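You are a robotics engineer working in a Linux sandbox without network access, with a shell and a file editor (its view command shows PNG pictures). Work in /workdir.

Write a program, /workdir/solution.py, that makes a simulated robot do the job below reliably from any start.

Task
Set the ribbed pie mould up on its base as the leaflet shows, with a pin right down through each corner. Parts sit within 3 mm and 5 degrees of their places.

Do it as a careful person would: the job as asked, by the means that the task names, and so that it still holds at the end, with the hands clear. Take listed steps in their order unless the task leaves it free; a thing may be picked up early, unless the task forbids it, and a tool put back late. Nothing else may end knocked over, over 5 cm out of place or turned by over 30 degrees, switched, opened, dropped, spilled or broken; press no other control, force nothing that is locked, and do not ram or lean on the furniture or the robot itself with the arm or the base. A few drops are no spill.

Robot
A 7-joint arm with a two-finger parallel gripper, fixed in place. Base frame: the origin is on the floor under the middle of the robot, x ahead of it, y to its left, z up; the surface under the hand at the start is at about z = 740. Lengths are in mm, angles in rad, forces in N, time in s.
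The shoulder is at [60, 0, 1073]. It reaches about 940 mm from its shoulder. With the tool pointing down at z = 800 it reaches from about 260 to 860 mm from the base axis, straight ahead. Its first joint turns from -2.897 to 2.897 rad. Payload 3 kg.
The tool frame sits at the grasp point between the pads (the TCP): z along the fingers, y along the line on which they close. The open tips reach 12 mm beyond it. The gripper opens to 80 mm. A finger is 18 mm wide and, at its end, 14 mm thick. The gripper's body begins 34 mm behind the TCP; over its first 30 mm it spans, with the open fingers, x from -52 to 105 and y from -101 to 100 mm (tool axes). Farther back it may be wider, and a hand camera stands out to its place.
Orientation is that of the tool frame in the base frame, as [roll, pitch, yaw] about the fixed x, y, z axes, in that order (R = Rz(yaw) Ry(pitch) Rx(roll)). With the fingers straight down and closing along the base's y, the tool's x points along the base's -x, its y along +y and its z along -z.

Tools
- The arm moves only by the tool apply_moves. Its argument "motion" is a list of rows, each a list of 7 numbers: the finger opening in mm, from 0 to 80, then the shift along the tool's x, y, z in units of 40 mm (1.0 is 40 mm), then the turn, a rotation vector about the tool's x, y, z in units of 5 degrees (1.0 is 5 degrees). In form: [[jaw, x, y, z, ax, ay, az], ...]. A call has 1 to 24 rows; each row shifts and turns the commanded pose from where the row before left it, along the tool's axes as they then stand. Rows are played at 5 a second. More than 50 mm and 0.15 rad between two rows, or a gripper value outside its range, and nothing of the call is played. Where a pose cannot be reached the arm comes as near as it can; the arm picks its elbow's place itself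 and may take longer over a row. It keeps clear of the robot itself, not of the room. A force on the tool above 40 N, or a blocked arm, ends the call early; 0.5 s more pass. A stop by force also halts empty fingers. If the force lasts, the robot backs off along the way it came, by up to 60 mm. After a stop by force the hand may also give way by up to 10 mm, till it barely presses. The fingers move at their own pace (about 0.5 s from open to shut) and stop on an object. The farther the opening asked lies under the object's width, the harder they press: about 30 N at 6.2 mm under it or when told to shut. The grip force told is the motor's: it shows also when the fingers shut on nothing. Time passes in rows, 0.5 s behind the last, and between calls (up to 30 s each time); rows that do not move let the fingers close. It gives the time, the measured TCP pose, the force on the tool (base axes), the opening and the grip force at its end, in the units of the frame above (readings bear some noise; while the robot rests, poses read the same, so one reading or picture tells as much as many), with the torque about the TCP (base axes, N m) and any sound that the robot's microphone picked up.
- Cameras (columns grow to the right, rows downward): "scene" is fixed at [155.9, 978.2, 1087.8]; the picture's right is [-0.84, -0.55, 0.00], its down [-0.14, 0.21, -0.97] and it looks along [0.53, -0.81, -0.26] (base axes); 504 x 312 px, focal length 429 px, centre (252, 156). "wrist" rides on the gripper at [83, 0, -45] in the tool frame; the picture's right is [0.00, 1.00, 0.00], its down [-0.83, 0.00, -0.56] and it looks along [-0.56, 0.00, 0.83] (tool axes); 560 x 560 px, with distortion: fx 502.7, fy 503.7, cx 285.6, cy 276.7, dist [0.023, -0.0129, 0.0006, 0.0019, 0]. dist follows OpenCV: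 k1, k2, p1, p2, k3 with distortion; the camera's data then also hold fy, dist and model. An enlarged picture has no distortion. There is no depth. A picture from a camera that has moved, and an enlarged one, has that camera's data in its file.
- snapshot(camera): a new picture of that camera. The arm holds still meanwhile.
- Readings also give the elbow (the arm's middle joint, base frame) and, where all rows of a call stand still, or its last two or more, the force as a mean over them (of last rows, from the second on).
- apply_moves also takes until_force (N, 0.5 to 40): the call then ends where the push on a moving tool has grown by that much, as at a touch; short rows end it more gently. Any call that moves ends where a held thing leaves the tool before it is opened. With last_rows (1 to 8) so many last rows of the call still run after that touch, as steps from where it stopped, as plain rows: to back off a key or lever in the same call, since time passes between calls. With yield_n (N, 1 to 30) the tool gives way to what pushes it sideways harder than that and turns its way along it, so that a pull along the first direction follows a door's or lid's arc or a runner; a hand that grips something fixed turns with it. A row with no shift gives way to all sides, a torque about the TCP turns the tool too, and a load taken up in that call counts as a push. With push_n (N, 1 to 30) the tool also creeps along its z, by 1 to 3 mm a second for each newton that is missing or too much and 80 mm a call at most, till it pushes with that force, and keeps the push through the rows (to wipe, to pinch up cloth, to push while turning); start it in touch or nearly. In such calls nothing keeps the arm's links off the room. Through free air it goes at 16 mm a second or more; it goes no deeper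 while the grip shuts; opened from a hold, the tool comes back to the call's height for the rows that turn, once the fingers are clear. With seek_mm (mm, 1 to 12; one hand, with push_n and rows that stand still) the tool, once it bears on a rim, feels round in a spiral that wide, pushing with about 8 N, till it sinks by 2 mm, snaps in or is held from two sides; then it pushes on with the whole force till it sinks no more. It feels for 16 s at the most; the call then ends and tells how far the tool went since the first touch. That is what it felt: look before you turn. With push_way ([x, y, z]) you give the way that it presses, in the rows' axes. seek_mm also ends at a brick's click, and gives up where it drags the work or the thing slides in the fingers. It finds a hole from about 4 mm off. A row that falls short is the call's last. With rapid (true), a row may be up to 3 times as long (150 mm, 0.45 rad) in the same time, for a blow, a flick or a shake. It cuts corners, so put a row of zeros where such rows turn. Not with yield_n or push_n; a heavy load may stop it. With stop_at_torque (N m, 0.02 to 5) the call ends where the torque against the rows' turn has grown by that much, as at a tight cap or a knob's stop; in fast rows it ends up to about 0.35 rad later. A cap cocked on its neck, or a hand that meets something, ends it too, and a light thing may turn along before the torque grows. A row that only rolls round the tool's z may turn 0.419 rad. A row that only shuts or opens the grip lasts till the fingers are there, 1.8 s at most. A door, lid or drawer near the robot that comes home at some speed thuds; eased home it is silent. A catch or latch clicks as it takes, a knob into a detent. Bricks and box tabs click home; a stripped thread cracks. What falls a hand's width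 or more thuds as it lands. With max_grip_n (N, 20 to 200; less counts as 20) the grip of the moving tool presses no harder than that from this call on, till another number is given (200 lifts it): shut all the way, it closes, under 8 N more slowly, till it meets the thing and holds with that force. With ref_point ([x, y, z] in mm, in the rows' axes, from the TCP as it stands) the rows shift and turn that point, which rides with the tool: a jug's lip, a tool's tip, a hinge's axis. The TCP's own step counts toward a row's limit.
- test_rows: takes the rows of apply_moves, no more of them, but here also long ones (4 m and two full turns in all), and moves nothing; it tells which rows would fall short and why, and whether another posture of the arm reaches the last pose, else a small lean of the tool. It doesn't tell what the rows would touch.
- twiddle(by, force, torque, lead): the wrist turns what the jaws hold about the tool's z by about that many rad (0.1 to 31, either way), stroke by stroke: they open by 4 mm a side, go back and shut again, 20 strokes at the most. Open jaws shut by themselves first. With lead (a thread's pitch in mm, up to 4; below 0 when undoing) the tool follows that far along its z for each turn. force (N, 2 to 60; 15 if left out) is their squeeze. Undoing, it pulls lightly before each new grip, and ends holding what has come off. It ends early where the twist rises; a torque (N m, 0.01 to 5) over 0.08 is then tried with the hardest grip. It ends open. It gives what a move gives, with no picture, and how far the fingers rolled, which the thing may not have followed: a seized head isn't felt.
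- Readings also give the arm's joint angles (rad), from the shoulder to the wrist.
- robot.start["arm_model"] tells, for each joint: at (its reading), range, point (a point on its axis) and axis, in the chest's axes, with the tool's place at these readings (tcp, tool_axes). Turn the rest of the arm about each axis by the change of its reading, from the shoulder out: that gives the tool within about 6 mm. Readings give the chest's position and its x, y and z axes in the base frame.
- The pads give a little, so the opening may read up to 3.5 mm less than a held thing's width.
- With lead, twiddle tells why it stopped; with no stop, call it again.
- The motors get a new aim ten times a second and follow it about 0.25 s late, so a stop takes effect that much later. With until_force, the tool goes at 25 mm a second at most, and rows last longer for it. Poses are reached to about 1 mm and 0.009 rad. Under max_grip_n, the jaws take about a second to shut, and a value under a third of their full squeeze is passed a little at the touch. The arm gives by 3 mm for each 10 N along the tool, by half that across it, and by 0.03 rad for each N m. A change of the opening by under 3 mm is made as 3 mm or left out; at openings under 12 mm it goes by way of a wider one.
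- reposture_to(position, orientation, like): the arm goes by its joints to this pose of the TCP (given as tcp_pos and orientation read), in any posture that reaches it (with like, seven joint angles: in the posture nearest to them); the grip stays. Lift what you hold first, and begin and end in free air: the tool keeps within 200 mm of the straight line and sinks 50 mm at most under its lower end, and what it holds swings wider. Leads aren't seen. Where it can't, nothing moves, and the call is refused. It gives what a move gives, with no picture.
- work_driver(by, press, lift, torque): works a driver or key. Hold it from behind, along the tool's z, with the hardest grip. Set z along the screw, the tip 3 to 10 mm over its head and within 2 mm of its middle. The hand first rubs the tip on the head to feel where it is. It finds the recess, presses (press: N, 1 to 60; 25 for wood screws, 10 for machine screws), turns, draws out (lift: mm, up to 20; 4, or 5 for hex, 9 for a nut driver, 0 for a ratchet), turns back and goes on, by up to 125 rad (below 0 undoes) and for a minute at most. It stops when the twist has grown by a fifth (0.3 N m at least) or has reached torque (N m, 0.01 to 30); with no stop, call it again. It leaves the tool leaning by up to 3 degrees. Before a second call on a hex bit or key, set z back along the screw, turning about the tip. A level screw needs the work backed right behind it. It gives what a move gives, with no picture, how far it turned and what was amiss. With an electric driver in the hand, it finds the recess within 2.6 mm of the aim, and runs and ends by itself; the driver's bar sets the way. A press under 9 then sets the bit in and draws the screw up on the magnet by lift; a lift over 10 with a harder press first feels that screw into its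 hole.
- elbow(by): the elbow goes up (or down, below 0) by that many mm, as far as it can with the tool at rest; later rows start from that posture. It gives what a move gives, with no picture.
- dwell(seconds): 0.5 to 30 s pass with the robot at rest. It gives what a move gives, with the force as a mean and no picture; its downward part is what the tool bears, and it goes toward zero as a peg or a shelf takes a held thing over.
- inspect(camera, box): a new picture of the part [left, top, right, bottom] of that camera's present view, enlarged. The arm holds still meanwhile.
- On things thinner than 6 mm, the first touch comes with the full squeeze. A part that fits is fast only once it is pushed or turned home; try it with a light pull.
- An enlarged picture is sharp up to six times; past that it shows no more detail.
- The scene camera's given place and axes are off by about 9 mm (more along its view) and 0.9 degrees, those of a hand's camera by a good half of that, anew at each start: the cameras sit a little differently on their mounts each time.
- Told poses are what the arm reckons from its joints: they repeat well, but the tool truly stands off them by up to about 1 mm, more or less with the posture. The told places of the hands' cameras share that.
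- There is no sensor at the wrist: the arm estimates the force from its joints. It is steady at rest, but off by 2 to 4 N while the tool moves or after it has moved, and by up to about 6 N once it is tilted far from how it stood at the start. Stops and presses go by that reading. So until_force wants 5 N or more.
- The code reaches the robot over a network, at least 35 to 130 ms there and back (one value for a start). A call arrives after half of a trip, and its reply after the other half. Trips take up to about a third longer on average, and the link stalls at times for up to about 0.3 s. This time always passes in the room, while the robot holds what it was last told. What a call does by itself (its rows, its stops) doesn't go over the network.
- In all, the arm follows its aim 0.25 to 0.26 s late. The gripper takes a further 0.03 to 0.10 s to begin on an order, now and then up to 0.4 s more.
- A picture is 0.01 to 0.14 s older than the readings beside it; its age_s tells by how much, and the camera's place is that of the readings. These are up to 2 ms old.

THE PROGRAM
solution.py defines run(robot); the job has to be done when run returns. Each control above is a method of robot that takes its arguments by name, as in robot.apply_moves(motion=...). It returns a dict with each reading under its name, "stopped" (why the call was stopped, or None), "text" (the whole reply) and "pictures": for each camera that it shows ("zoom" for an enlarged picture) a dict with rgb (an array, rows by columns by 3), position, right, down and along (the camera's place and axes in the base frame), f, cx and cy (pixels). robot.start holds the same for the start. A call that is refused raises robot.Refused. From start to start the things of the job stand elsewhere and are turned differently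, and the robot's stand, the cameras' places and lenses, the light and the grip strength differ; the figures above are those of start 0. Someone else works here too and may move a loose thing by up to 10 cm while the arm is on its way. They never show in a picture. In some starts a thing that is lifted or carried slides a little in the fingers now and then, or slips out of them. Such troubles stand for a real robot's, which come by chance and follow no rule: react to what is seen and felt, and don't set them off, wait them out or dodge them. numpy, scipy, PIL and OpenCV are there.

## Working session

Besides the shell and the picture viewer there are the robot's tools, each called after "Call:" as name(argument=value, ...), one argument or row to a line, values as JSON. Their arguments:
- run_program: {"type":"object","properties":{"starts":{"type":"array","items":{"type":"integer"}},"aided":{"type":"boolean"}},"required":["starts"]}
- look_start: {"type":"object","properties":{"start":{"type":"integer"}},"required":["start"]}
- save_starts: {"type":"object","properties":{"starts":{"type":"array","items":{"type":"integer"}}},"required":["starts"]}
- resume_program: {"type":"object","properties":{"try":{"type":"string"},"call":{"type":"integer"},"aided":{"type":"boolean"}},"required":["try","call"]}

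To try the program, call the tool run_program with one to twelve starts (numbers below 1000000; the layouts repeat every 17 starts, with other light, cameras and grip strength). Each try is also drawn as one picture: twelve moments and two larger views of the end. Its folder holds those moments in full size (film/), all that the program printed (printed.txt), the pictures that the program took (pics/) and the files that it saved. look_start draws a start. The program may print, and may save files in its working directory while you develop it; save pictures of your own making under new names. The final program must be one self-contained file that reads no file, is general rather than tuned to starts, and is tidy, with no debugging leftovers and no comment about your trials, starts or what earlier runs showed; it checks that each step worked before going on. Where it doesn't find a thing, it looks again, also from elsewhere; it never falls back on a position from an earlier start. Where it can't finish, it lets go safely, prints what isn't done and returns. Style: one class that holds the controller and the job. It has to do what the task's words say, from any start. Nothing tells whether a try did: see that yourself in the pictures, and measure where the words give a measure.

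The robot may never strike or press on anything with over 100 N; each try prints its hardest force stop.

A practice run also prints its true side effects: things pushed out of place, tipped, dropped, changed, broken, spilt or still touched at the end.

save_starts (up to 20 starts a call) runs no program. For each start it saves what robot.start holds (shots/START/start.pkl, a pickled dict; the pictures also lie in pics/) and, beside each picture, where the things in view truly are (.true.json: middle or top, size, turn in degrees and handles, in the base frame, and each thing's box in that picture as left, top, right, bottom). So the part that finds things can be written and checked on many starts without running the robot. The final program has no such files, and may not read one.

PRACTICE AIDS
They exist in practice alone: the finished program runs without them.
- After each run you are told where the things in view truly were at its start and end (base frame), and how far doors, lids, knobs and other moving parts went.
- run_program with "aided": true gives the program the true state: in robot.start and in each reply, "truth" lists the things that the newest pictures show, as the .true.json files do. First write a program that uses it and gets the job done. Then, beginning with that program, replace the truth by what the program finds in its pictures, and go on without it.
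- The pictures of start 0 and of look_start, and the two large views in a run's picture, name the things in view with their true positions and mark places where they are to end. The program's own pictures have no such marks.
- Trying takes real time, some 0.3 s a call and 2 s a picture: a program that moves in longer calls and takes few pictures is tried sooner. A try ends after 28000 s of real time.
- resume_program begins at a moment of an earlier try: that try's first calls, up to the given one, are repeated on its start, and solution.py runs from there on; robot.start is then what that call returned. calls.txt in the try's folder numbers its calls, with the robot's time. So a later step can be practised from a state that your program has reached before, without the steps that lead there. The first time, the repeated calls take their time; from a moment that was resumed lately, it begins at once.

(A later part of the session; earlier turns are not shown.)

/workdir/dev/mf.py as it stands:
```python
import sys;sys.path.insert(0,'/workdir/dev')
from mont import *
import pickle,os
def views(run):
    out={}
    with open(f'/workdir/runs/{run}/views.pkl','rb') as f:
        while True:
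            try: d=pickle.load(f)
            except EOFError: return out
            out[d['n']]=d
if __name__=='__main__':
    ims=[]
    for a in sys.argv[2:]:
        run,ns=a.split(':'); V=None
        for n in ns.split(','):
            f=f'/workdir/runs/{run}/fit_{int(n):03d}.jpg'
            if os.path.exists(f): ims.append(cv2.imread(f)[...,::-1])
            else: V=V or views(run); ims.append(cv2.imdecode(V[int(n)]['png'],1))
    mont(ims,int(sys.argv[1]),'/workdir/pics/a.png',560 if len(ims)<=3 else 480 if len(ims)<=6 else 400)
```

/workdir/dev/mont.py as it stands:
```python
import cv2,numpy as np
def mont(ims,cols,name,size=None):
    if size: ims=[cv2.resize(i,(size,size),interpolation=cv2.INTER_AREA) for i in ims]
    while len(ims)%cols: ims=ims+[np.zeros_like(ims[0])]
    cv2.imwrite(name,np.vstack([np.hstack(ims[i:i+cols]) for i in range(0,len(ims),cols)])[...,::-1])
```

```bash
cd /workdir; grep -A6 '> check' runs/011_start5/trace.txt | grep 'fit\|seat' | cut -c1-150; grep -h 'seat' runs/011_start[278]/trace.txt | cut -c1-80 | paste - - ; python dev/mf.py 3 011_start5:$(grep 'fit check' runs/011_start5/trace.txt | sed 's/.*check v\([0-9]*\).*/\1/' | tail -3 | paste -sd,)
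```

```text
   fit track_base v24 mould_outline sup 0.99 n 166 d [-1.11, -0.71, 0.52] [0.0, 0.0, 0.01] doubt [0.09, 0.08, 0.18]
   fit check v24 wall_outline sup 0.77 n 243 d [0.5, 1.01, 1.31] [0.01, -0.14, 0.47] doubt [0.53, 0.35, 0.91]
  seat [0.76, -0.5, 1.31] 0.47 tilt [-0.01, 0.14]
   fit track_base v31 mould_outline sup 0.85 n 395 d [0.54, -0.31, 0.46] [0.0, 0.0, 0.0] doubt [0.07, 0.07, 0.17]
   fit check v31 wall_outline sup 0.77 n 243 d [0.77, 0.34, 0.59] [0.2, 0.31, 0.53] doubt [0.54, 0.35, 0.93]
   fit track_base v38 mould_outline sup 0.50 n 626 d [0.66, -0.79, 0.95] [0.0, 0.0, -0.36] doubt [0.05, 0.06, 0.14]
   fit check v38 wall_outline sup 0.50 n 311 d [0.27, 0.57, 0.64] [-0.03, 0.33, 0.33] doubt [0.32, 0.32, 0.19]
  seat [0.95, 0.32, 0.64] 0.33 tilt [0.33, 0.03]
   fit track_base v46 mould_outline sup 0.37 n 708 d [2.35, -0.75, 0.77] [0.0, 0.0, -0.26] doubt [0.06, 0.09, 0.14]
   fit check v46 wall_outline sup 0.59 n 354 d [1.23, -0.56, 0.7] [-0.01, 0.23, -0.1] doubt [0.21, 0.24, 0.17]
  seat [1.28, -0.31, 0.7] -0.1 tilt [0.23, 0.01]
  seat [-0.48, 0.23, 0.71] 0.34 tilt [0.04, 0.29]	  seat [-0.31, -0.06, 0.61] -0.78 tilt [-0.09, 0.1]
  seat [-1.37, -0.15, 0.55] 0.35 tilt [-0.14, 0.01]	  seat [0.36, 0.14, 0.45] -0.52 tilt [-0.3, 0.03]
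  seat [-0.47, 1.05, -2.67] -1.96 tilt [0.0, 0.0]	  seat [-1.12, 0.23, -0.23] -1.11 tilt [0.0, 0.0]
  seat [-0.71, -0.66, -0.1] -0.91 tilt [0.0, 0.0]	  seat [0.18, -0.69, -0.98] 0.48 tilt [0.0, 0.0]
  seat [-0.67, -0.02, 0.89] 0.19 tilt [0.07, 0.11]	  seat [0.06, -0.05, 0.83] 0.37 tilt [0.06, 0.19]
  seat [-0.7, -0.23, 0.72] -0.14 tilt [-0.09, 0.01]	  seat [-0.48, 0.06, 0.6] -0.19 tilt [0.22, -0.04]
  seat [-0.28, -0.21, -1.76] 0.02 tilt [0.0, 0.0]	  seat [2.05, 0.12, 1.54] -0.95 tilt [0.0, 0.0]
  seat [1.41, -0.35, -0.28] 0.24 tilt [0.0, 0.0]	  seat [-0.58, 0.06, 2.47] -1.32 tilt [0.0, 0.0]
  seat [-0.42, 0.11, 1.3] 0.2 tilt [-0.05, 0.22]	  seat [-0.58, 0.22, 1.2] 0.26 tilt [0.08, 0.31]
  seat [-0.7, 0.21, 0.79] 0.33 tilt [0.16, 0.03]	  seat [-0.04, 0.27, 0.52] -0.13 tilt [-0.11, -0.02]
  seat [-1.4, -0.16, 0.47] -1.86 tilt [0.0, 0.0]	  seat [-1.18, 0.49, -1.07] 0.02 tilt [0.0, 0.0]
  seat [0.27, 0.8, -1.42] -4.3 tilt [0.0, 0.0]	  seat [0.12, -0.28, -0.91] 0.18 tilt [0.0, 0.0]
```

View /workdir/pics/a.png

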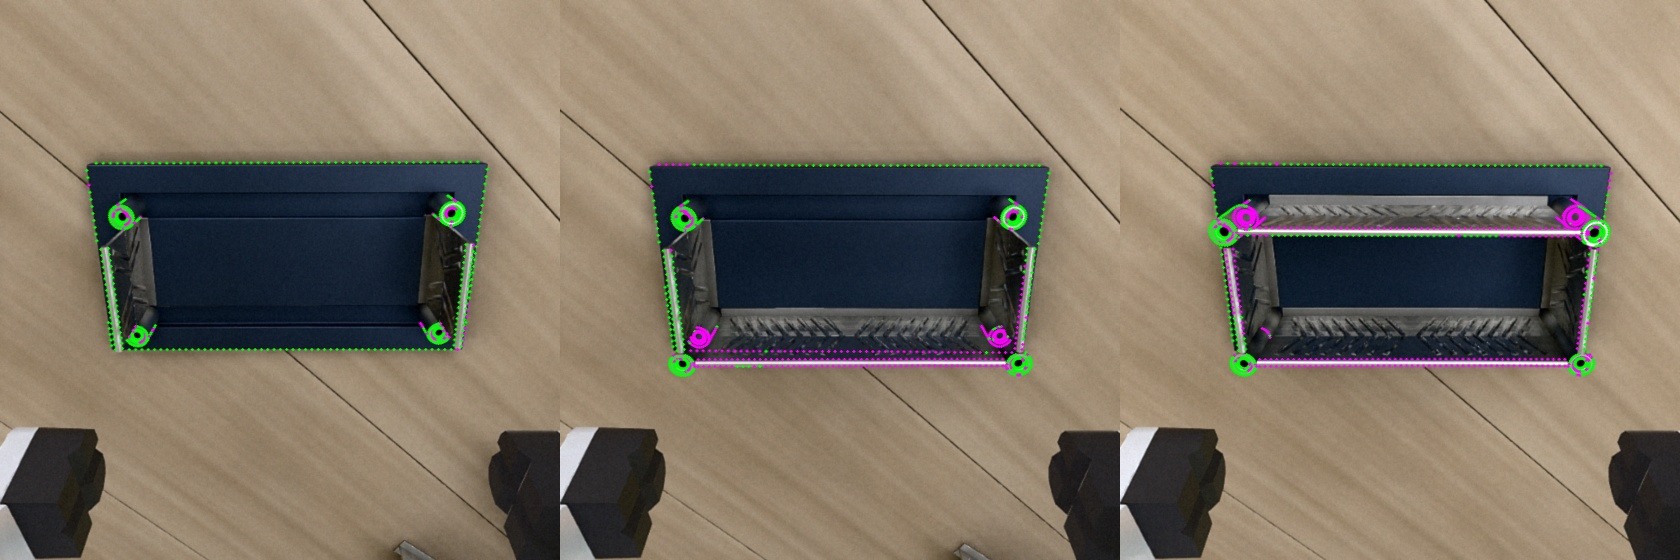

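```bash
cd /workdir && ls && cat build.sh && wc -l dev/*.py && cat dev/p1_geom.py dev/p2_fit.py
```

```text
build.sh
dev
pics
runs
shots
solution.py
start0
#!/bin/sh
cd /workdir; cat dev/p1_geom.py dev/p2_fit.py dev/p3_find.py dev/p4_plan.py dev/p5_job.py > dev/clean.py
if [ "$1" = final ]; then cp dev/clean.py solution.py; else cat dev/clean.py dev/p9_dev.py > solution.py; fi
python -c "import ast;ast.parse(open('/workdir/solution.py').read())" && wc -l solution.py
    55 dev/cal0.py
  1156 dev/clean.py
    30 dev/collect.py
     8 dev/data.py
    50 dev/dims.py
    59 dev/dims2.py
    42 dev/explore_base.py
    38 dev/fing.py
    17 dev/lib.py
    41 dev/meas.py
    19 dev/mf.py
     5 dev/mont.py
   200 dev/p1_geom.py
   234 dev/p2_fit.py
   191 dev/p3_find.py
    85 dev/p4_plan.py
   449 dev/p5_job.py
    84 dev/p9_dev.py
    16 dev/t1.py
    21 dev/t2.py
    14 dev/t3.py
    27 dev/t4.py
    31 dev/vis0.py
  2872 total
"""Sets the ribbed pie mould up on its base: two ends, two sides, then a pin through each corner.

Everything is measured with the hand camera, by fitting the edges of the known parts to its
pictures.  Lengths are in mm and angles in rad; a pose is a 4 x 4 matrix in the base frame.
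"""
from itertools import chain, product
from types import SimpleNamespace as Record

import cv2
import numpy as np
from scipy.ndimage import gaussian_filter1d, map_coordinates
from scipy.optimize import least_squares
from scipy.spatial.transform import Rotation

DEG = np.pi / 180
EX, EY, EZ = np.eye(3)
TABLE_Z = 740.0
SHOULDER = np.array([60.0, 0.0, 1073.0])
HAND_BOXES = [((-52, -101, -64), (105, 101, -34)), ((-70, -105, -230), (125, 105, -64))]

# The base: origin under its middle, x along it.  The walls stand in its groove.
BASE_HALF, BASE_TOP, GROOVE_FLOOR = (114.8, 59.8), 8.0, 3.0
CORNER_X, CORNER_Y = 90.0, 36.0
# A wall: origin under the middle of its foot, x along it, a hinge tube at each end.
TUBE_R, SINK_R, BORE_R, SINK_DEPTH = 6.5, 4.25, 3.0, 1.25
WALL_TOP, BEAD_Z, BEAD_R, FOOT_HALF, FOOT_TOP = 61.8, 59.85, 1.8, 5.85, 1.35
# A pin: origin in the middle of its ring, z up, the ring in the x-z plane.
RING_R, WIRE_R, SHAFT_R, PIN_LENGTH, CONE_LENGTH, TIP_R = 8.8, 2.2, 2.4, 77.0, 5.0, 0.8
# The pin holder: origin under its middle, x along its row of holes.
HOLDER_HALF, HOLDER_TOP, HOLDER_HOLES, RING_Z = (90.0, 25.0), 36.0, (-67.5, -22.5, 22.5, 67.5), 83.0
# The leaflet: origin in the middle of its lower edge, z up the leaning sheet, y toward its back.
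SHEET_HALF, SHEET_HEIGHT, SHEET_LEAN = 210.0, 297.0, 26.8 * DEG


def box(half_x, half_y, bottom, top, x=0.0):
    return np.array([x - half_x, -half_y, bottom]), np.array([x + half_x, half_y, top])


def wall_kind(name, span, half, tube, offsets):
    """span is the distance of the tubes from the middle, half that of the plate's ends, tube their heights."""
    boxes = [box(half, BEAD_R, 0, WALL_TOP), box(half, FOOT_HALF, 0, FOOT_TOP)]
    return Record(name=name, span=span, half=half, tube=tube, offsets=offsets, thickness=2 * BEAD_R,
                  heights=(50, 56, 62), pitches=(0, 6, 12, 18), rolls=(0, 5, 10, 15, 20, 26),
                  boxes=boxes + [box(TUBE_R, TUBE_R, *tube, x) for x in (-span, span)])


# offsets and heights are the places on a part, pitches and rolls the leans (degrees), at which it can be gripped.
END = wall_kind("end", CORNER_Y, 28.7, (0.0, 29.5), (0, 10, -10))
SIDE = wall_kind("side", CORNER_X, 82.9, (30.6, WALL_TOP), (30, 20, 40, 50))
PIN = Record(name="pin", offsets=(0, 3, -3), heights=(3,), pitches=(0, 6, 12, 18), rolls=(0, 3, 6), thickness=2 * WIRE_R,
             boxes=[box(RING_R + WIRE_R, WIRE_R, -11, 11), box(SHAFT_R, SHAFT_R, -PIN_LENGTH, -11)])
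HOLDER = Record(name="pin holder", boxes=[box(*HOLDER_HALF, 0, HOLDER_TOP)])
LEAFLET = Record(name="leaflet", boxes=[box(SHEET_HALF, 1, 0, SHEET_HEIGHT)])


# ---------------------------------------------------------------- poses

def pose(position=(0, 0, 0), turn=(0, 0, 0)):
    """The pose at this position, turned by this rotation vector."""
    T = np.eye(4)
    T[:3, :3], T[:3, 3] = Rotation.from_rotvec(turn).as_matrix(), position
    return T


def upright(position, yaw):
    return pose(position, (0, 0, yaw))


def inv(T):
    return np.linalg.inv(T)


def apply(T, points):
    return np.asarray(points, float) @ T[:3, :3].T + T[:3, 3]


def shifted(T, by):
    return pose(by) @ T


def turn_of(T):
    return Rotation.from_matrix(T[:3, :3]).as_rotvec()


def yaw_of(T):
    return np.arctan2(T[1, 0], T[0, 0])


def wrap(angle, period=2 * np.pi):
    return (angle + period / 2) % period - period / 2


def length(v):
    return np.linalg.norm(v, axis=-1)


def unit(v):
    return v / np.maximum(length(v), 1e-9)[..., None]


def level(angle):
    """The level unit vector in this direction."""
    return np.array([np.cos(angle), np.sin(angle), 0.0])


def hand(position, heading, pitch=0.0, roll=0.0):
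    """The tool pointing down with its camera facing along heading; pitch turns the view downward."""
    return upright(position, heading) @ pose(turn=(0, np.pi, 0)) @ pose(turn=(roll, 0, 0)) @ pose(turn=(0, pitch, 0))


def lean_and_heading(T):
    """Splits a tool pose into its lean from straight down (a rotation vector) and its heading."""
    axis = np.cross(-EZ, T[:3, 2])
    lean = unit(axis) * np.arctan2(length(axis), -T[2, 2])
    return lean, wrap(yaw_of(pose(turn=-lean) @ T) + np.pi)


# ---------------------------------------------------------------- camera

def view_of(picture, mount, tool, opening):
    """A picture with its lens and its pose (the told one, corrected by mount), and the hand as it stood."""
    told = pose(picture["position"], Rotation.from_matrix(
        np.column_stack([picture["right"], picture["down"], picture["along"]])).as_rotvec())
    return Record(rgb=np.asarray(picture["rgb"], np.float32), told=told, pose=told @ mount, tool=tool, opening=opening,
                  f=np.array([picture["f"], picture.get("fy", picture["f"])]),
                  c=np.array([picture["cx"], picture["cy"]]) - 0.5,
                  dist=np.asarray(picture.get("dist", np.zeros(5)), float))


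def distort(view, q):
    k1, k2, p1, p2, k3 = view.dist
    x, y = np.moveaxis(np.clip(q, -1.2, 1.2), -1, 0)
    r2 = x * x + y * y
    gain = r2 * (k1 + r2 * (k2 + r2 * k3))
    return q + np.stack([x * gain + 2 * p1 * x * y + p2 * (r2 + 2 * x * x),
                         y * gain + p1 * (r2 + 2 * y * y) + 2 * p2 * x * y], -1)


def project(view, points):
    q = (points - view.pose[:3, 3]) @ view.pose[:3, :3]
    return distort(view, q[..., :2] / np.maximum(q[..., 2:], 1e-3)) * view.f + view.c


def rays(view, pixels):
    seen = (np.asarray(pixels, float) - view.c) / view.f
    q = seen
    for _ in range(4):
        q = q + seen - distort(view, q)
    return unit(np.concatenate([q, np.ones_like(q[..., :1])], -1) @ view.pose[:3, :3].T)


def on_plane(view, pixels, z):
    """Where the rays of these pixels come down to the height z."""
    d, eye = rays(view, pixels), view.pose[:3, 3]
    return eye + d * ((z - eye[2]) / np.minimum(d[..., 2], -1e-3))[..., None]


def inside(view, pixels, margin=0):
    return np.all((pixels >= margin) & (pixels <= np.array(view.rgb.shape[1::-1]) - 1 - margin), -1)


def sample(image, pixels):
    """The image's channels at these pixels."""
    at = [pixels[..., 1], pixels[..., 0]]
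    return np.stack([map_coordinates(image[..., k], at, order=1, mode="nearest") for k in range(image.shape[2])], -1)


def behind_box(eye, points, low, high):
    """Which of the points the box hides from the eye."""
    d = points - eye
    d = np.where(np.abs(d) < 1e-9, 1e-9, d)
    a, b = (np.asarray(low) - eye) / d, (np.asarray(high) - eye) / d
    enter, leave = np.minimum(a, b).max(-1), np.maximum(a, b).min(-1)
    return (enter < leave) & (enter < 1) & (leave > 0)


def finger_boxes(opening):
    """The fingers as boxes (low corner, high corner) in the tool frame."""
    y = opening / 2
    parts = [((-10, y, -8), (10, y + 15, 12)), ((-12, y, -20), (12, y + 22, -8)), ((-13, y, -40), (13, y + 28, -20))]
    return parts + [((lo[0], -hi[1], lo[2]), (hi[0], -lo[1], hi[2])) for lo, hi in parts]


def behind_fingers(view, points):
    to_tool = inv(view.tool)
    eye, points = apply(to_tool, view.pose[:3, 3]), apply(to_tool, points)
    hidden = np.zeros(points.shape[:-1], bool)
    for low, high in finger_boxes(view.opening):
        hidden |= behind_box(eye, points, np.array(low) - (1.5, 0.3, 1.5), np.array(high) + (1.5, 0.3, 1.5))
    return hidden


def behind_things(things, view, points):
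    """Which of the points these things hide in the view."""
    hidden = np.zeros(points.shape[:-1], bool)
    for thing in things:
        eye, local = apply(inv(thing.pose), view.pose[:3, 3]), apply(inv(thing.pose), points)
        for low, high in thing.kind.boxes:
            hidden |= behind_box(eye, local, low - 0.7, high + 0.7)
    return hidden


# ---------------------------------------------------------------- outlines of the parts
# An outline is a function of the eye's place in the part's frame.  It gives the edges seen from there
# as rows of [point, tangent, way toward the brighter side (zero where that is not known)].

def line(a, b, count, brighter=(0, 0, 0)):
    a, b = np.asarray(a, float), np.asarray(b, float)
    points = a + np.linspace(0, 1, count)[:, None] * (b - a)
    return np.stack(np.broadcast_arrays(points, unit(b - a), np.asarray(brighter, float)), 1)


def circle(centre, radius, count, brighter_outside=0):
    angle = np.arange(count) * 2 * np.pi / count
    out = np.stack([np.cos(angle), np.sin(angle), 0 * angle], 1)
    return np.stack([centre + radius * out, np.cross(EZ, out), brighter_outside * out], 1)


def rod(eye, a, b, radius, count, brighter_outside=0, end_radius=None):
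    """The two flanks of a round rod from a to b."""
    a, b = np.asarray(a, float), np.asarray(b, float)
    axis = unit(b - a)
    toward = eye - a - axis * ((eye - a) @ axis)
    sine = min(radius / length(toward), 0.9)
    flanks = [sine * unit(toward) + s * np.sqrt(1 - sine ** 2) * np.cross(axis, unit(toward)) for s in (-1, 1)]
    end_radius = radius if end_radius is None else end_radius
    return np.concatenate([line(a + radius * n, b + end_radius * n, count, brighter_outside * n) for n in flanks])


def behind_tube(eye, points, x, heights):
    """Which of the points the upright tube at (x, 0) hides from the eye."""
    d, start = eye - points, points[:, :2] - (x, 0)
    a, b = (d[:, :2] ** 2).sum(1) + 1e-9, (start * d[:, :2]).sum(1)
    root = b * b - a * ((start ** 2).sum(1) - (TUBE_R - 0.2) ** 2)
    enter, leave = [(-b + s * np.sqrt(np.maximum(root, 0))) / a for s in (-1, 1)]
    levels = (np.array(heights)[:, None] - points[:, 2]) / (d[:, 2] + 1e-9)
    return (root > 0) & (np.maximum(np.maximum(enter, levels.min(0)), 1e-3) < np.minimum(leave, levels.max(0)))


def behind_plate(kind, eye, points):
    """Which of a wall's own points its plate, bead and foot hide from the eye."""
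    cores = (0.7, 0, BEAD_Z), (BEAD_R - 0.6, BEAD_Z - 1.2, BEAD_Z + 1.2), (FOOT_HALF - 0.3, 0, 0.8)
    return np.any([behind_box(eye, points, *box(kind.half - 0.3, *core)) for core in cores], 0)


def box_outline(half, top, brighter_outside):
    def outline(eye):
        edges = []
        for across, along, reach, run in ((EX, EY, half[0], half[1] - 3), (EY, EX, half[1], half[0] - 3)):
            for out in (across, -across):
                middle = out * reach + EZ * (0 if eye @ out > reach else top)
                edges.append(line(middle - along * run, middle + along * run, int(run / 2), brighter_outside * out))
        return np.concatenate(edges)
    return outline


base_outline = box_outline(BASE_HALF, BASE_TOP, 1)


def mouth_outline(eye, centre=(0, 0, 0), count=32):
    """The top of a tube: its rim, its countersink and its dark bore."""
    centre = np.asarray(centre, float)
    bore = circle(centre - SINK_DEPTH * EZ, BORE_R, count, 1)
    sight = eye - bore[:, 0]
    through = bore[:, 0] + sight * SINK_DEPTH / sight[:, 2:] - centre
    return np.concatenate([circle(centre, TUBE_R, count), circle(centre, SINK_R, count),
                           bore[length(through) < SINK_R - 0.3]])


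def wall_outline(kind, sunk=0.0):
    """A wall's edges, without those in its lowest sunk mm."""
    def outline(eye):
        count, run = int(kind.half / 1.5), kind.half - 1
        edges = np.concatenate(
            [rod(eye, (-run, 0, BEAD_Z), (run, 0, BEAD_Z), BEAD_R, count)]
            + [line((-run, y, FOOT_TOP), (run, y, FOOT_TOP), count) for y in (-FOOT_HALF, FOOT_HALF)]
            + [line((x, -5, FOOT_TOP), (x, 5, FOOT_TOP), 6) for x in (-kind.half, kind.half)])
        low, high = kind.tube
        tubes = []
        for x in (-kind.span, kind.span):
            edges = edges[~behind_tube(eye, edges[:, 0], x, kind.tube)]
            hem = circle(np.array([x, 0, low]), TUBE_R, 32)
            hem = hem[(unit(eye - hem[:, 0]) * (hem[:, 0] - (x, 0, low))).sum(1) > 0.3]
            tubes += [mouth_outline(eye, (x, 0, high)), hem, rod(eye, (x, 0, low + 1), (x, 0, high - 1), TUBE_R, 12)]
        edges = np.concatenate([edges] + tubes)
        return edges[~behind_plate(kind, eye, edges[:, 0]) & (edges[:, 0, 2] >= sunk)]
    return outline


def mould_outline(parts):
    """The base with the walls among these parts, whose poses are given in its frame."""
    def outline(eye):
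        view = Record(pose=pose(eye))
        edges = base_outline(eye)
        pieces = [edges[~behind_things(parts, view, edges[:, 0])]]
        for part in parts:
            if part.kind is not PIN:
                edges = wall_outline(part.kind, BASE_TOP)(apply(inv(part.pose), eye)) @ part.pose[:3, :3].T
                edges[:, 0] += part.pose[:3, 3]
                pieces.append(edges[~behind_things([p for p in parts if p is not part], view, edges[:, 0])])
        return np.concatenate(pieces)
    return outline


def ring_outline(eye):
    """A pin's ring, seen more or less from its face."""
    angle = np.linspace(-60, 240, 31) * DEG
    out = np.stack([np.cos(angle), 0 * angle, np.sin(angle)], 1)
    tangent = np.cross(EY, out)
    flank = unit(np.cross(tangent, RING_R * out - eye))
    return np.concatenate([np.stack([RING_R * out + WIRE_R * n, tangent, -n], 1) for n in (flank, -flank)])


def shaft_outline(eye):
    """A pin's shaft and its point."""
    neck, tip = (CONE_LENGTH - PIN_LENGTH) * EZ, (TIP_R - PIN_LENGTH) * EZ
    across = unit(np.cross(EZ, eye - tip))
    out = unit(np.cross(across, eye - tip))
    return np.concatenate([rod(eye, -25 * EZ, neck + EZ, SHAFT_R, 30, -1), rod(eye, neck, tip, SHAFT_R, 8, -1, TIP_R),
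                           line(tip + TIP_R * out - 0.2 * across, tip + TIP_R * out + 0.2 * across, 5, -out)])


# ---------------------------------------------------------------- fitting outlines to pictures

def tone(view):
    """The picture, smoothed, on a scale where equal steps mean about equal contrast."""
    if not hasattr(view, "tone"):
        view.tone = cv2.GaussianBlur(view.rgb, (0, 0), 0.6) / np.median(view.rgb.mean(2).clip(90, None))
    return view.tone


def find_edges(view, outline, T, reach, paint=tone, others=()):
    """Seeks each edge of the outline in the picture, up to reach mm to either side of where T puts it."""
    eye = view.pose[:3, 3]
    edges = outline(apply(inv(T), eye))
    points = apply(T, edges[:, 0])
    pixels = project(view, points)
    seen = inside(view, pixels, 3)
    if others is not None:
        seen &= ~behind_fingers(view, points) & ~behind_things(others, view, points)
    edges, points, pixels = edges[seen], points[seen], pixels[seen]
    if not len(points):
        return None
    normal = unit(project(view, points + 0.05 * edges[:, 1] @ T[:3, :3].T) - pixels) @ [[0, 1], [-1, 0]]
    polarity = np.sign(((project(view, points + 0.05 * edges[:, 2] @ T[:3, :3].T) - pixels) * normal).sum(1))
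    scale = view.f[0] / ((points - eye) @ view.pose[:3, 2])
    width = np.maximum(reach * scale, 1.5)
    step = max(0.33, width.max() / 40)
    offsets = np.arange(-np.ceil(width.max() / step) - 6, np.ceil(width.max() / step) + 7) * step
    profile = sample(paint(view), pixels[:, None] + normal[:, None] * offsets[:, None])
    slope = gaussian_filter1d(profile, 1.5, axis=1, order=1) / step
    strength = np.where(polarity[:, None] == 0, np.sqrt((slope ** 2).mean(2)), slope.mean(2) * polarity[:, None])
    before, here, after = strength[:, :-2], strength[:, 1:-1], strength[:, 2:]
    away = np.abs(offsets[1:-1]) / width[:, None]
    merit = np.where((here >= before) & (here > after) & (away <= 1), here * (1 - 0.6 * away ** 2), 0)
    at = np.arange(len(points)), merit.argmax(1)
    offset = offsets[1:-1][at[1]] + step * (before[at] - after[at]) / np.minimum(
        2 * (before[at] - 2 * here[at] + after[at]), -1e-9)
    weight = np.where(merit[at] > 0, np.clip((here[at] - 0.012) / 0.04, 0, 1), 0)
    pixels = pixels + normal * np.where(weight > 0, offset, 0)[:, None]
    tangent = normal @ [[0, 1], [-1, 0]]
    lengthwise = np.sqrt(((sample(paint(view), pixels + tangent) - sample(paint(view), pixels - tangent)) ** 2).mean(1))
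    weight *= np.clip(2 - 2.5 * lengthwise / np.maximum(here[at], 1e-6) / 2, 0, 1)
    return Record(view=view, points=edges[:, 0], pixels=pixels, normal=normal, weight=weight, scale=scale, width=width)


def misfit(found, T):
    return ((project(found.view, apply(T, found.points)) - found.pixels) * found.normal).sum(1)


def fit(views, outline, guess, spread, reaches, paint=tone, others=()):
    """Moves the outline from guess onto the edges in the pictures.

    spread tells how far it may be from guess, along and about its own axes; reaches gives the width
    of the search in each round; others are the things that may hide it besides the fingers (None:
    not even those).  The result holds the pose and its uncertainty (doubt), the outline's
    points that are in view, how well each was found there (hits) and the mean of that (support).
    """
    spread = np.asarray(spread, float)
    free = np.flatnonzero(spread)
    change = np.zeros(6)

    def posed(x):
        return guess @ pose(x[:3], x[3:])

    for reach in reaches:
        found = [f for f in (find_edges(v, outline, posed(change), reach, paint, others) for v in views) if f]
        if not found:
            return Record(pose=guess, points=np.zeros((0, 3)), hits=np.zeros(0), support=0.0, doubt=spread)
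        weight, scale, width = (np.concatenate([getattr(f, k) for f in found]) for k in ("weight", "scale", "width"))
        noise = np.hypot(0.3, 0.04 * scale)

        def residual(x):
            return np.concatenate([misfit(f, posed(x)) for f in found])

        error = residual(change)
        slopes = np.stack([(residual(change + 1e-4 * np.eye(6)[k]) - error) / 1e-4 for k in free], 1)
        step = np.zeros(len(free))
        for tolerance in (1.0, 0.6, 0.35, 0.25, 0.25):
            miss = (error + slopes @ step) / np.maximum(tolerance * width, noise)
            trust = weight / (1 + miss ** 2) ** 2 / (3 * noise) ** 2
            certainty = slopes.T @ (slopes * trust[:, None]) + np.diag(spread[free] ** -2)
            step = -np.linalg.solve(certainty, slopes.T @ (trust * error) + change[free] / spread[free] ** 2)
        change[free] += step
    doubt = np.zeros(6)
    doubt[free] = np.sqrt(np.diag(np.linalg.inv(certainty)))
    hits = weight * (np.abs(residual(change)) < 2 * noise)
    return Record(pose=posed(change), points=np.concatenate([f.points for f in found]), hits=hits,
                  support=hits.mean(), doubt=doubt)


def fit_mount(views, base, mount):
    """Finds how the camera sits on the hand from views of the base; gives (mount, base, error in px)."""
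    def unpack(x):
        return mount @ pose(x[:3], x[3:6]), shifted(base, x[6:9]) @ upright((0, 0, 0), x[9])

    found = []
    for view in views:
        own = fit([view], base_outline, base, (30, 30, 30, 0, 0, 0.2), (25, 12, 5, 2))
        edges = find_edges(view, base_outline, own.pose, 1.5)
        if edges and own.support > 0.4:
            found.append(edges)
    if len(found) < 3:
        return mount, base, np.inf

    def residual(x):
        seat, T = unpack(x)
        for f in found:
            f.view.pose = f.view.told @ seat
        prior = np.r_[x[:3] / 20, x[3:6] / (2 * DEG), (T[2, 3] - TABLE_Z) / 3]
        return np.concatenate([misfit(f, T) * f.weight for f in found] + [prior])

    result = least_squares(residual, np.zeros(10), loss="soft_l1", f_scale=0.5, x_scale="jac")
    return *unpack(result.x), np.percentile(np.abs(residual(result.x)), 75)
```

```bash
cd /workdir && cat dev/p3_find.py dev/p4_plan.py
```

```text
# ---------------------------------------------------------------- finding things

def hue(view):
    """How warm each pixel's colour is: the log of red over blue."""
    smooth = cv2.GaussianBlur(view.rgb, (0, 0), 1.0)
    return np.log((smooth[..., 0] + 8) / (smooth[..., 2] + 8))


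def clear_of_fingers(view):
    """The mask of the pixels that the fingers don't cover."""
    mask = np.ones(view.rgb.shape[:2], np.uint8)
    for low, high in finger_boxes(view.opening):
        corners = np.array(np.meshgrid(*zip(low, high))).reshape(3, -1).T
        hull = cv2.convexHull(project(view, apply(view.tool, corners)).clip(-5000, 5000).astype(np.int32))
        cv2.fillConvexPoly(mask, hull, 0)
    return mask > 0


def patches(view, mask, z, least):
    """The mask's patches of at least so many mm2, each as the smallest rectangle round it at height z."""
    mask = cv2.morphologyEx((mask & clear_of_fingers(view)).astype(np.uint8), cv2.MORPH_OPEN, np.ones((5, 5)))
    found = []
    for contour in cv2.findContours(mask, cv2.RETR_EXTERNAL, cv2.CHAIN_APPROX_NONE)[0]:
        rim = on_plane(view, contour[:, 0], z)[:, :2].astype(np.float32)
        area = cv2.contourArea(rim)
        if area >= least:
            middle, (a, b), angle = cv2.minAreaRect(rim)
            found.append(Record(pose=upright((*middle, TABLE_Z), angle * DEG + (a < b) * np.pi / 2),
                                size=np.array([max(a, b), min(a, b)]), area=area))
    return sorted(found, key=lambda patch: -patch.area)


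def base_patches(view):
    """Dark blue patches that may be the base or a part of it."""
    light, warmth = view.rgb.mean(2), hue(view)
    bright = light > np.percentile(light, 70)
    mask = (light < 0.62 * np.median(light[bright])) & (warmth < np.median(warmth[bright]) - 0.4)
    return [p for p in patches(view, mask, TABLE_Z + BASE_TOP, 2500) if p.size[0] < 290 and p.size[1] < 175]


def whole_base(view, z):
    """The base, where the picture shows all of it, else None."""
    for patch in base_patches(view):
        if np.all(np.abs(patch.size / BASE_HALF / 2 - 1) < 0.18):
            patch.pose[2, 3] = z
            found = fit([view], base_outline, patch.pose, (20, 20, 20, 0, 0, 0.2), (12, 6, 3, 1.5))
            if found.support > 0.55:
                return found.pose
    return None


def bores(view, z):
    """Places at height z where the picture shows a dark spot of a bore's size, the clearest first."""
    light = np.log(view.rgb.mean(2) + 15)
    corners = on_plane(view, np.array(np.meshgrid([0, light.shape[1]], [0, light.shape[0]])).reshape(2, -1).T, z)
    eye = view.pose[:3, 3]
    low, high = [np.clip(f(corners[:, :2], 0), eye[:2] - 520, eye[:2] + 520) for f in (np.min, np.max)]
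    grid = np.stack(np.meshgrid(np.arange(low[0], high[0], 0.8), np.arange(low[1], high[1], 0.8), [z]), -1)[:, :, 0]
    pixels = project(view, grid).astype(np.float32)
    plan = cv2.GaussianBlur(cv2.remap(light, pixels, None, cv2.INTER_LINEAR), (0, 0), 1.1)
    ring = np.stack([np.roll(plan, (round(6 * np.sin(a)), round(6 * np.cos(a))), (0, 1))
                     for a in np.arange(10) * np.pi / 5])
    depth = cv2.GaussianBlur(np.partition(ring, 1, axis=0)[1] - plan, (0, 0), 0.8)
    valid = inside(view, pixels, 6) & (cv2.remap(clear_of_fingers(view).astype(np.uint8), pixels, None, 0) > 0)
    peaks = (depth == cv2.dilate(depth, np.ones((9, 9)))) & (depth > 0.2) & valid
    return grid[peaks][np.argsort(-depth[peaks])][:60]


def glint(view, T, kind):
    """For points along a wall's bead: whether they are in view, and how surely a bright line runs there."""
    points = apply(T, line((2 - kind.half, 0, BEAD_Z + 1), (kind.half - 2, 0, BEAD_Z + 1), 24)[:, 0])
    across = unit(np.cross(T[:3, 0], points - view.pose[:3, 3]))
    pixels = project(view, points[:, None] + across[:, None] * np.arange(-5, 5.1, 0.5)[:, None])
    profile = sample(tone(view), pixels)[..., 2]
    height = profile[:, 6:15].max(1) - np.maximum(profile[:, :8].min(1), profile[:, 13:].min(1))
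    seen = inside(view, pixels[:, 10], 3) & ~behind_fingers(view, points)
    return seen, seen * np.clip((height - 0.05) / 0.12, 0, 1)


def wall_likeness(kind, views, fits):
    """From 0 to 1, how well the pictures show both mouths of a wall and both halves of its bead."""
    x, z = np.concatenate([f.points for f in fits]).T[::2]
    hits = np.concatenate([f.hits for f in fits])
    mouth = (np.abs(x) > kind.half + 0.1) & (z > kind.tube[1] - SINK_DEPTH - 0.1)
    seen, bright = np.sum([glint(view, f.pose, kind) for view, f in zip(views, fits)], 0).reshape(2, 2, -1).sum(2)
    parts = [hits[piece].sum() / (piece.sum() + 4) for piece in (mouth & (x < 0), mouth & (x > 0))]
    return np.prod(np.r_[parts, bright / (seen + 1)] + 0.02) ** 0.25


def walls_in(views, kind, z, others):
    """The walls of this kind that stand at height z in these pictures, the likeliest first."""
    spots = [(spot, view) for view in views for spot in bores(view, z + kind.tube[1] - SINK_DEPTH)
             if not behind_things(others, view, spot)]
    places = np.array([spot for spot, _ in spots]).reshape(-1, 3)
    outline, found = wall_outline(kind), []
    apart = np.abs(length(places[:, None] - places) - 2 * kind.span)
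    for i, j in zip(*np.nonzero(np.triu(apart < 2 + kind.span / 40))):
        way = places[j] - places[i]
        guess = upright((*(places[i] + way / 2)[:2], z), np.arctan2(way[1], way[0]))
        pair = [spots[i][1]] if spots[i][1] is spots[j][1] else [spots[i][1], spots[j][1]]
        fits = [fit([view], outline, guess, (1.5, 1.5, 0.5, 0, 0, 0.02), (1.2, 0.7)) for view in pair]
        found.append(Record(kind=kind, pose=guess, likeness=wall_likeness(kind, pair, fits)))
    walls = []
    for wall in sorted(found, key=lambda wall: -wall.likeness):
        if wall.likeness > 0.48 and all(length(wall.pose[:3, 3] - other.pose[:3, 3]) > 18 for other in walls):
            walls.append(wall)
    return walls


def table_colour(view):
    """The usual (warmth, light) of a picture that shows mostly the table."""
    light = view.rgb.mean(2)
    bright = light > np.percentile(light, 40)
    return np.median(hue(view)[bright]), np.median(light[bright])


def leaflet_in(views, warmth):
    """The leaflet, or None: a straight border from table to paper, with print on the paper behind it."""
    best, best_score = None, 0.5
    grid = np.stack(np.meshgrid(np.arange(-210, 211, 6.0), [0], np.arange(20, 130, 6.0)), -1).reshape(-1, 3)
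    rim = line((-600, 0, 0), (600, 0, 0), 241)[:, 0]
    maps = []
    for view in views:
        light, pale = cv2.GaussianBlur(view.rgb.mean(2), (0, 0), 1), hue(view) < warmth - 0.13
        top = np.percentile(light, 90)
        maps.append(np.stack([pale & (light > 0.7 * top), ~pale, light < 0.4 * top, clear_of_fingers(view)], -1).astype(np.float32))

    def shares(points):
        """How much of paper, table and print the pictures show at these points."""
        total = np.zeros(points.shape[:-1] + (4,))
        for view, kinds in zip(views, maps):
            pixels = project(view, points)
            seen = sample(kinds, pixels)
            total += seen * (seen[..., 3:] * inside(view, pixels)[..., None])
        return np.moveaxis(total[..., :3] / np.maximum(total[..., 3:], 1), -1, 0)

    for view, kinds in zip(views, maps):
        paper = cv2.morphologyEx((kinds[..., 0] * kinds[..., 3]).astype(np.uint8), cv2.MORPH_OPEN, np.ones((3, 3)))
        lines = cv2.HoughLinesP(cv2.Canny(paper * 255, 50, 100), 1, 0.5 * DEG, 70, minLineLength=130, maxLineGap=12)
        for ends in [] if lines is None else lines.reshape(-1, 2, 2)[:12]:
            a, b = on_plane(view, ends, TABLE_Z)
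            if np.cross(b - a, view.pose[:3, 3] - a)[2] > 0:
                a, b = b, a
            T = upright((a + b) / 2, np.arctan2(*(b - a)[1::-1]))
            sheet = T @ pose(turn=(-SHEET_LEAN, 0, 0))
            border = shares(apply(sheet, rim + 5 * EZ))[0] * shares(apply(T, rim - 8 * EY))[1]
            run = np.convolve(border, np.ones(85), "same")
            middle = rim[np.flatnonzero(run >= run.max() - 0.5)].mean(0)
            paper_share, _, print_share = shares(apply(sheet, grid + middle)).mean(1)
            score = run.max() / 85 * min(paper_share / 0.4, 1) * min(print_share / 0.08, 1)
            if score > best_score:
                best, best_score = Record(kind=LEAFLET, pose=sheet @ pose(middle)), score
    return best


def orange(view):
    """A picture that is bright where the colour is as strong as that of the holder's wood or of brass."""
    if not hasattr(view, "orange"):
        smooth = cv2.GaussianBlur(view.rgb, (0, 0), 0.8)
        view.orange = ((smooth[..., 0] - smooth[..., 2]) / (smooth[..., 0] + smooth[..., 2] + 20))[..., None]
    return view.orange


holder_outline = box_outline(HOLDER_HALF, HOLDER_TOP, -1)


def holder_in(views, warmth, z):
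    """The pin holder, or None: an orange block of the right size."""
    found = []
    for view in views:
        red, green = np.moveaxis(cv2.GaussianBlur(view.rgb[..., :2], (0, 0), 1), -1, 0)
        for patch in patches(view, (hue(view) > warmth + 0.45) & (green > 0.42 * red), z + 0.7 * HOLDER_TOP, 5000):
            if 150 < patch.size[0] < 240 and patch.size[1] < 130:
                patch.pose[2, 3] = z
                found.append(fit([view], holder_outline, patch.pose, (20, 20, 1, 0, 0, 0.2), (25, 15, 8, 3, 1.5), orange))
    found = [f for f in found if f.support > 0.5]
    return Record(kind=HOLDER, pose=max(found, key=lambda f: f.hits.sum()).pose) if found else None


def pins_in(view, holder):
    """The pins that stand in the holder, each with its lean along the row of holes."""
    pins = []
    for x in HOLDER_HOLES:
        ring = fit([view], ring_outline, holder.pose @ pose((x, 0, RING_Z)), (3, 2, 0.5, 0, 0, 0.1), (4, 2, 1), orange)
        if ring.support > 0.4:
            aside = apply(inv(holder.pose), ring.pose[:3, 3])[0] - x
            lean = aside / (RING_Z - 0.6 * HOLDER_TOP)
            pins.append(Record(kind=PIN, pose=holder.pose @ pose((x + aside, 0, RING_Z), (0, lean, 0))))
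    return pins


# ---------------------------------------------------------------- reach, room and paths

def azimuth(point):
    return np.arctan2(point[1] - SHOULDER[1], point[0] - SHOULDER[0])


def polar(T):
    """A tool pose as [azimuth, radius, height, heading from the azimuth, lean], all seen from the shoulder."""
    lean, heading = lean_and_heading(T)
    around = azimuth(T[:3, 3])
    return np.r_[around, length((T[:3, 3] - SHOULDER)[:2]), T[2, 3], 45 * DEG + wrap(heading - around - 45 * DEG), lean]


def from_polar(q):
    T = pose(turn=q[4:]) @ hand((0, 0, 0), q[0] + q[3])
    T[:3, 3] = SHOULDER[0] + q[1] * np.cos(q[0]), SHOULDER[1] + q[1] * np.sin(q[0]), q[2]
    return T


def spare_reach(T):
    """About how many mm the tool is from the nearest limit of the arm's stretch or of the wrist's roll."""
    way = T[:3, 3] - 207 * T[:3, 2] - SHOULDER
    along = way @ T[:3, 2]
    stretch = np.hypot(along, length(way - along * T[:3, 2]) - 88)
    return min(715 - stretch, stretch - 235, 2 * (160 - abs(polar(T)[3] / DEG - 45)))


def cloud(things):
    """Points all over these things."""
    points = [np.zeros((1, 3))]
    for thing in things:
        for low, high in thing.kind.boxes:
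            axes = [np.linspace(a, b, 2 + int((b - a) / 10)) for a, b in zip(low, high)]
            points.append(apply(thing.pose, np.stack(np.meshgrid(*axes), -1).reshape(-1, 3)))
    return np.concatenate(points)


def gap(T, boxes, points):
    """The least distance of the points from boxes that are given in the frame T."""
    local = apply(inv(T), points)
    return min(length(np.maximum(np.maximum(low - local, local - high), 0)).min() for low, high in boxes)


def strain(T, opening, points, room=14.0):
    """0 for a pose with reach and room to spare; it grows as they dwindle, to infinity."""
    reach = spare_reach(T)
    free = gap(T, HAND_BOXES + finger_boxes(opening), points) if reach > 0 else 0
    return np.inf if free < 2 else 8 * (max(0, 1 - reach / 20) ** 2 + max(0, 1 - free / room) ** 2)


def straight(start, goal, step):
    """Poses on the straight line from start to goal, at most step mm apart."""
    change = inv(start) @ goal
    count = int(np.ceil(max(length(change[:3, 3]) / step, length(turn_of(change)) / 0.08, 1e-6)))
    return [start @ pose(change[:3, 3] * s, turn_of(change) * s) for s in np.arange(1, count + 1) / count]


def arched(start, goal, rise, pull):
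    """Poses from start to goal; the hand crosses over rise mm above the higher one and pull mm nearer to the robot."""
    first, last = polar(start), polar(goal)
    stations = np.array([first, first, last, last])
    stations[1:3, 2] = max(first[2], last[2]) + rise
    farthest = max(max(first[1], last[1]) - pull, 400)
    stations[1:3, 1] = np.minimum(stations[1:3, 1], farthest)
    poses = []
    for a, b in zip(stations, stations[1:]):
        d = b - a
        way = length(np.array([d[0] * max(a[1], b[1]), d[1], d[2]]))
        count = int(np.ceil(max(way / 42, (abs(d[0] + d[3]) + length(d[4:])) / 0.14)))
        poses += [from_polar(a + d * k / count) for k in range(1, count + 1)]
    return poses or [goal]


def grips(kind):
    """The ways to grip a part, the best first: its cost, the hand's pose on the part, and the part's in the hand."""
    ways = []
    for (i, offset), (j, height), pitch, roll in product(
            enumerate(kind.offsets), enumerate(kind.heights),
            sorted({s * p for p in kind.pitches for s in (1, -1)}), sorted({s * r for r in kind.rolls for s in (1, -1)})):
        place = (-offset, 0, height)
        cost = 0.3 * i + 0.8 * j + abs(pitch) / 6 + abs(roll) / kind.rolls[1] * 0.6
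        ways.append((cost, hand(place, 0, pitch * DEG, roll * DEG), inv(hand(place, 0, pitch * DEG))))
    return sorted(ways, key=lambda way: way[0])
```

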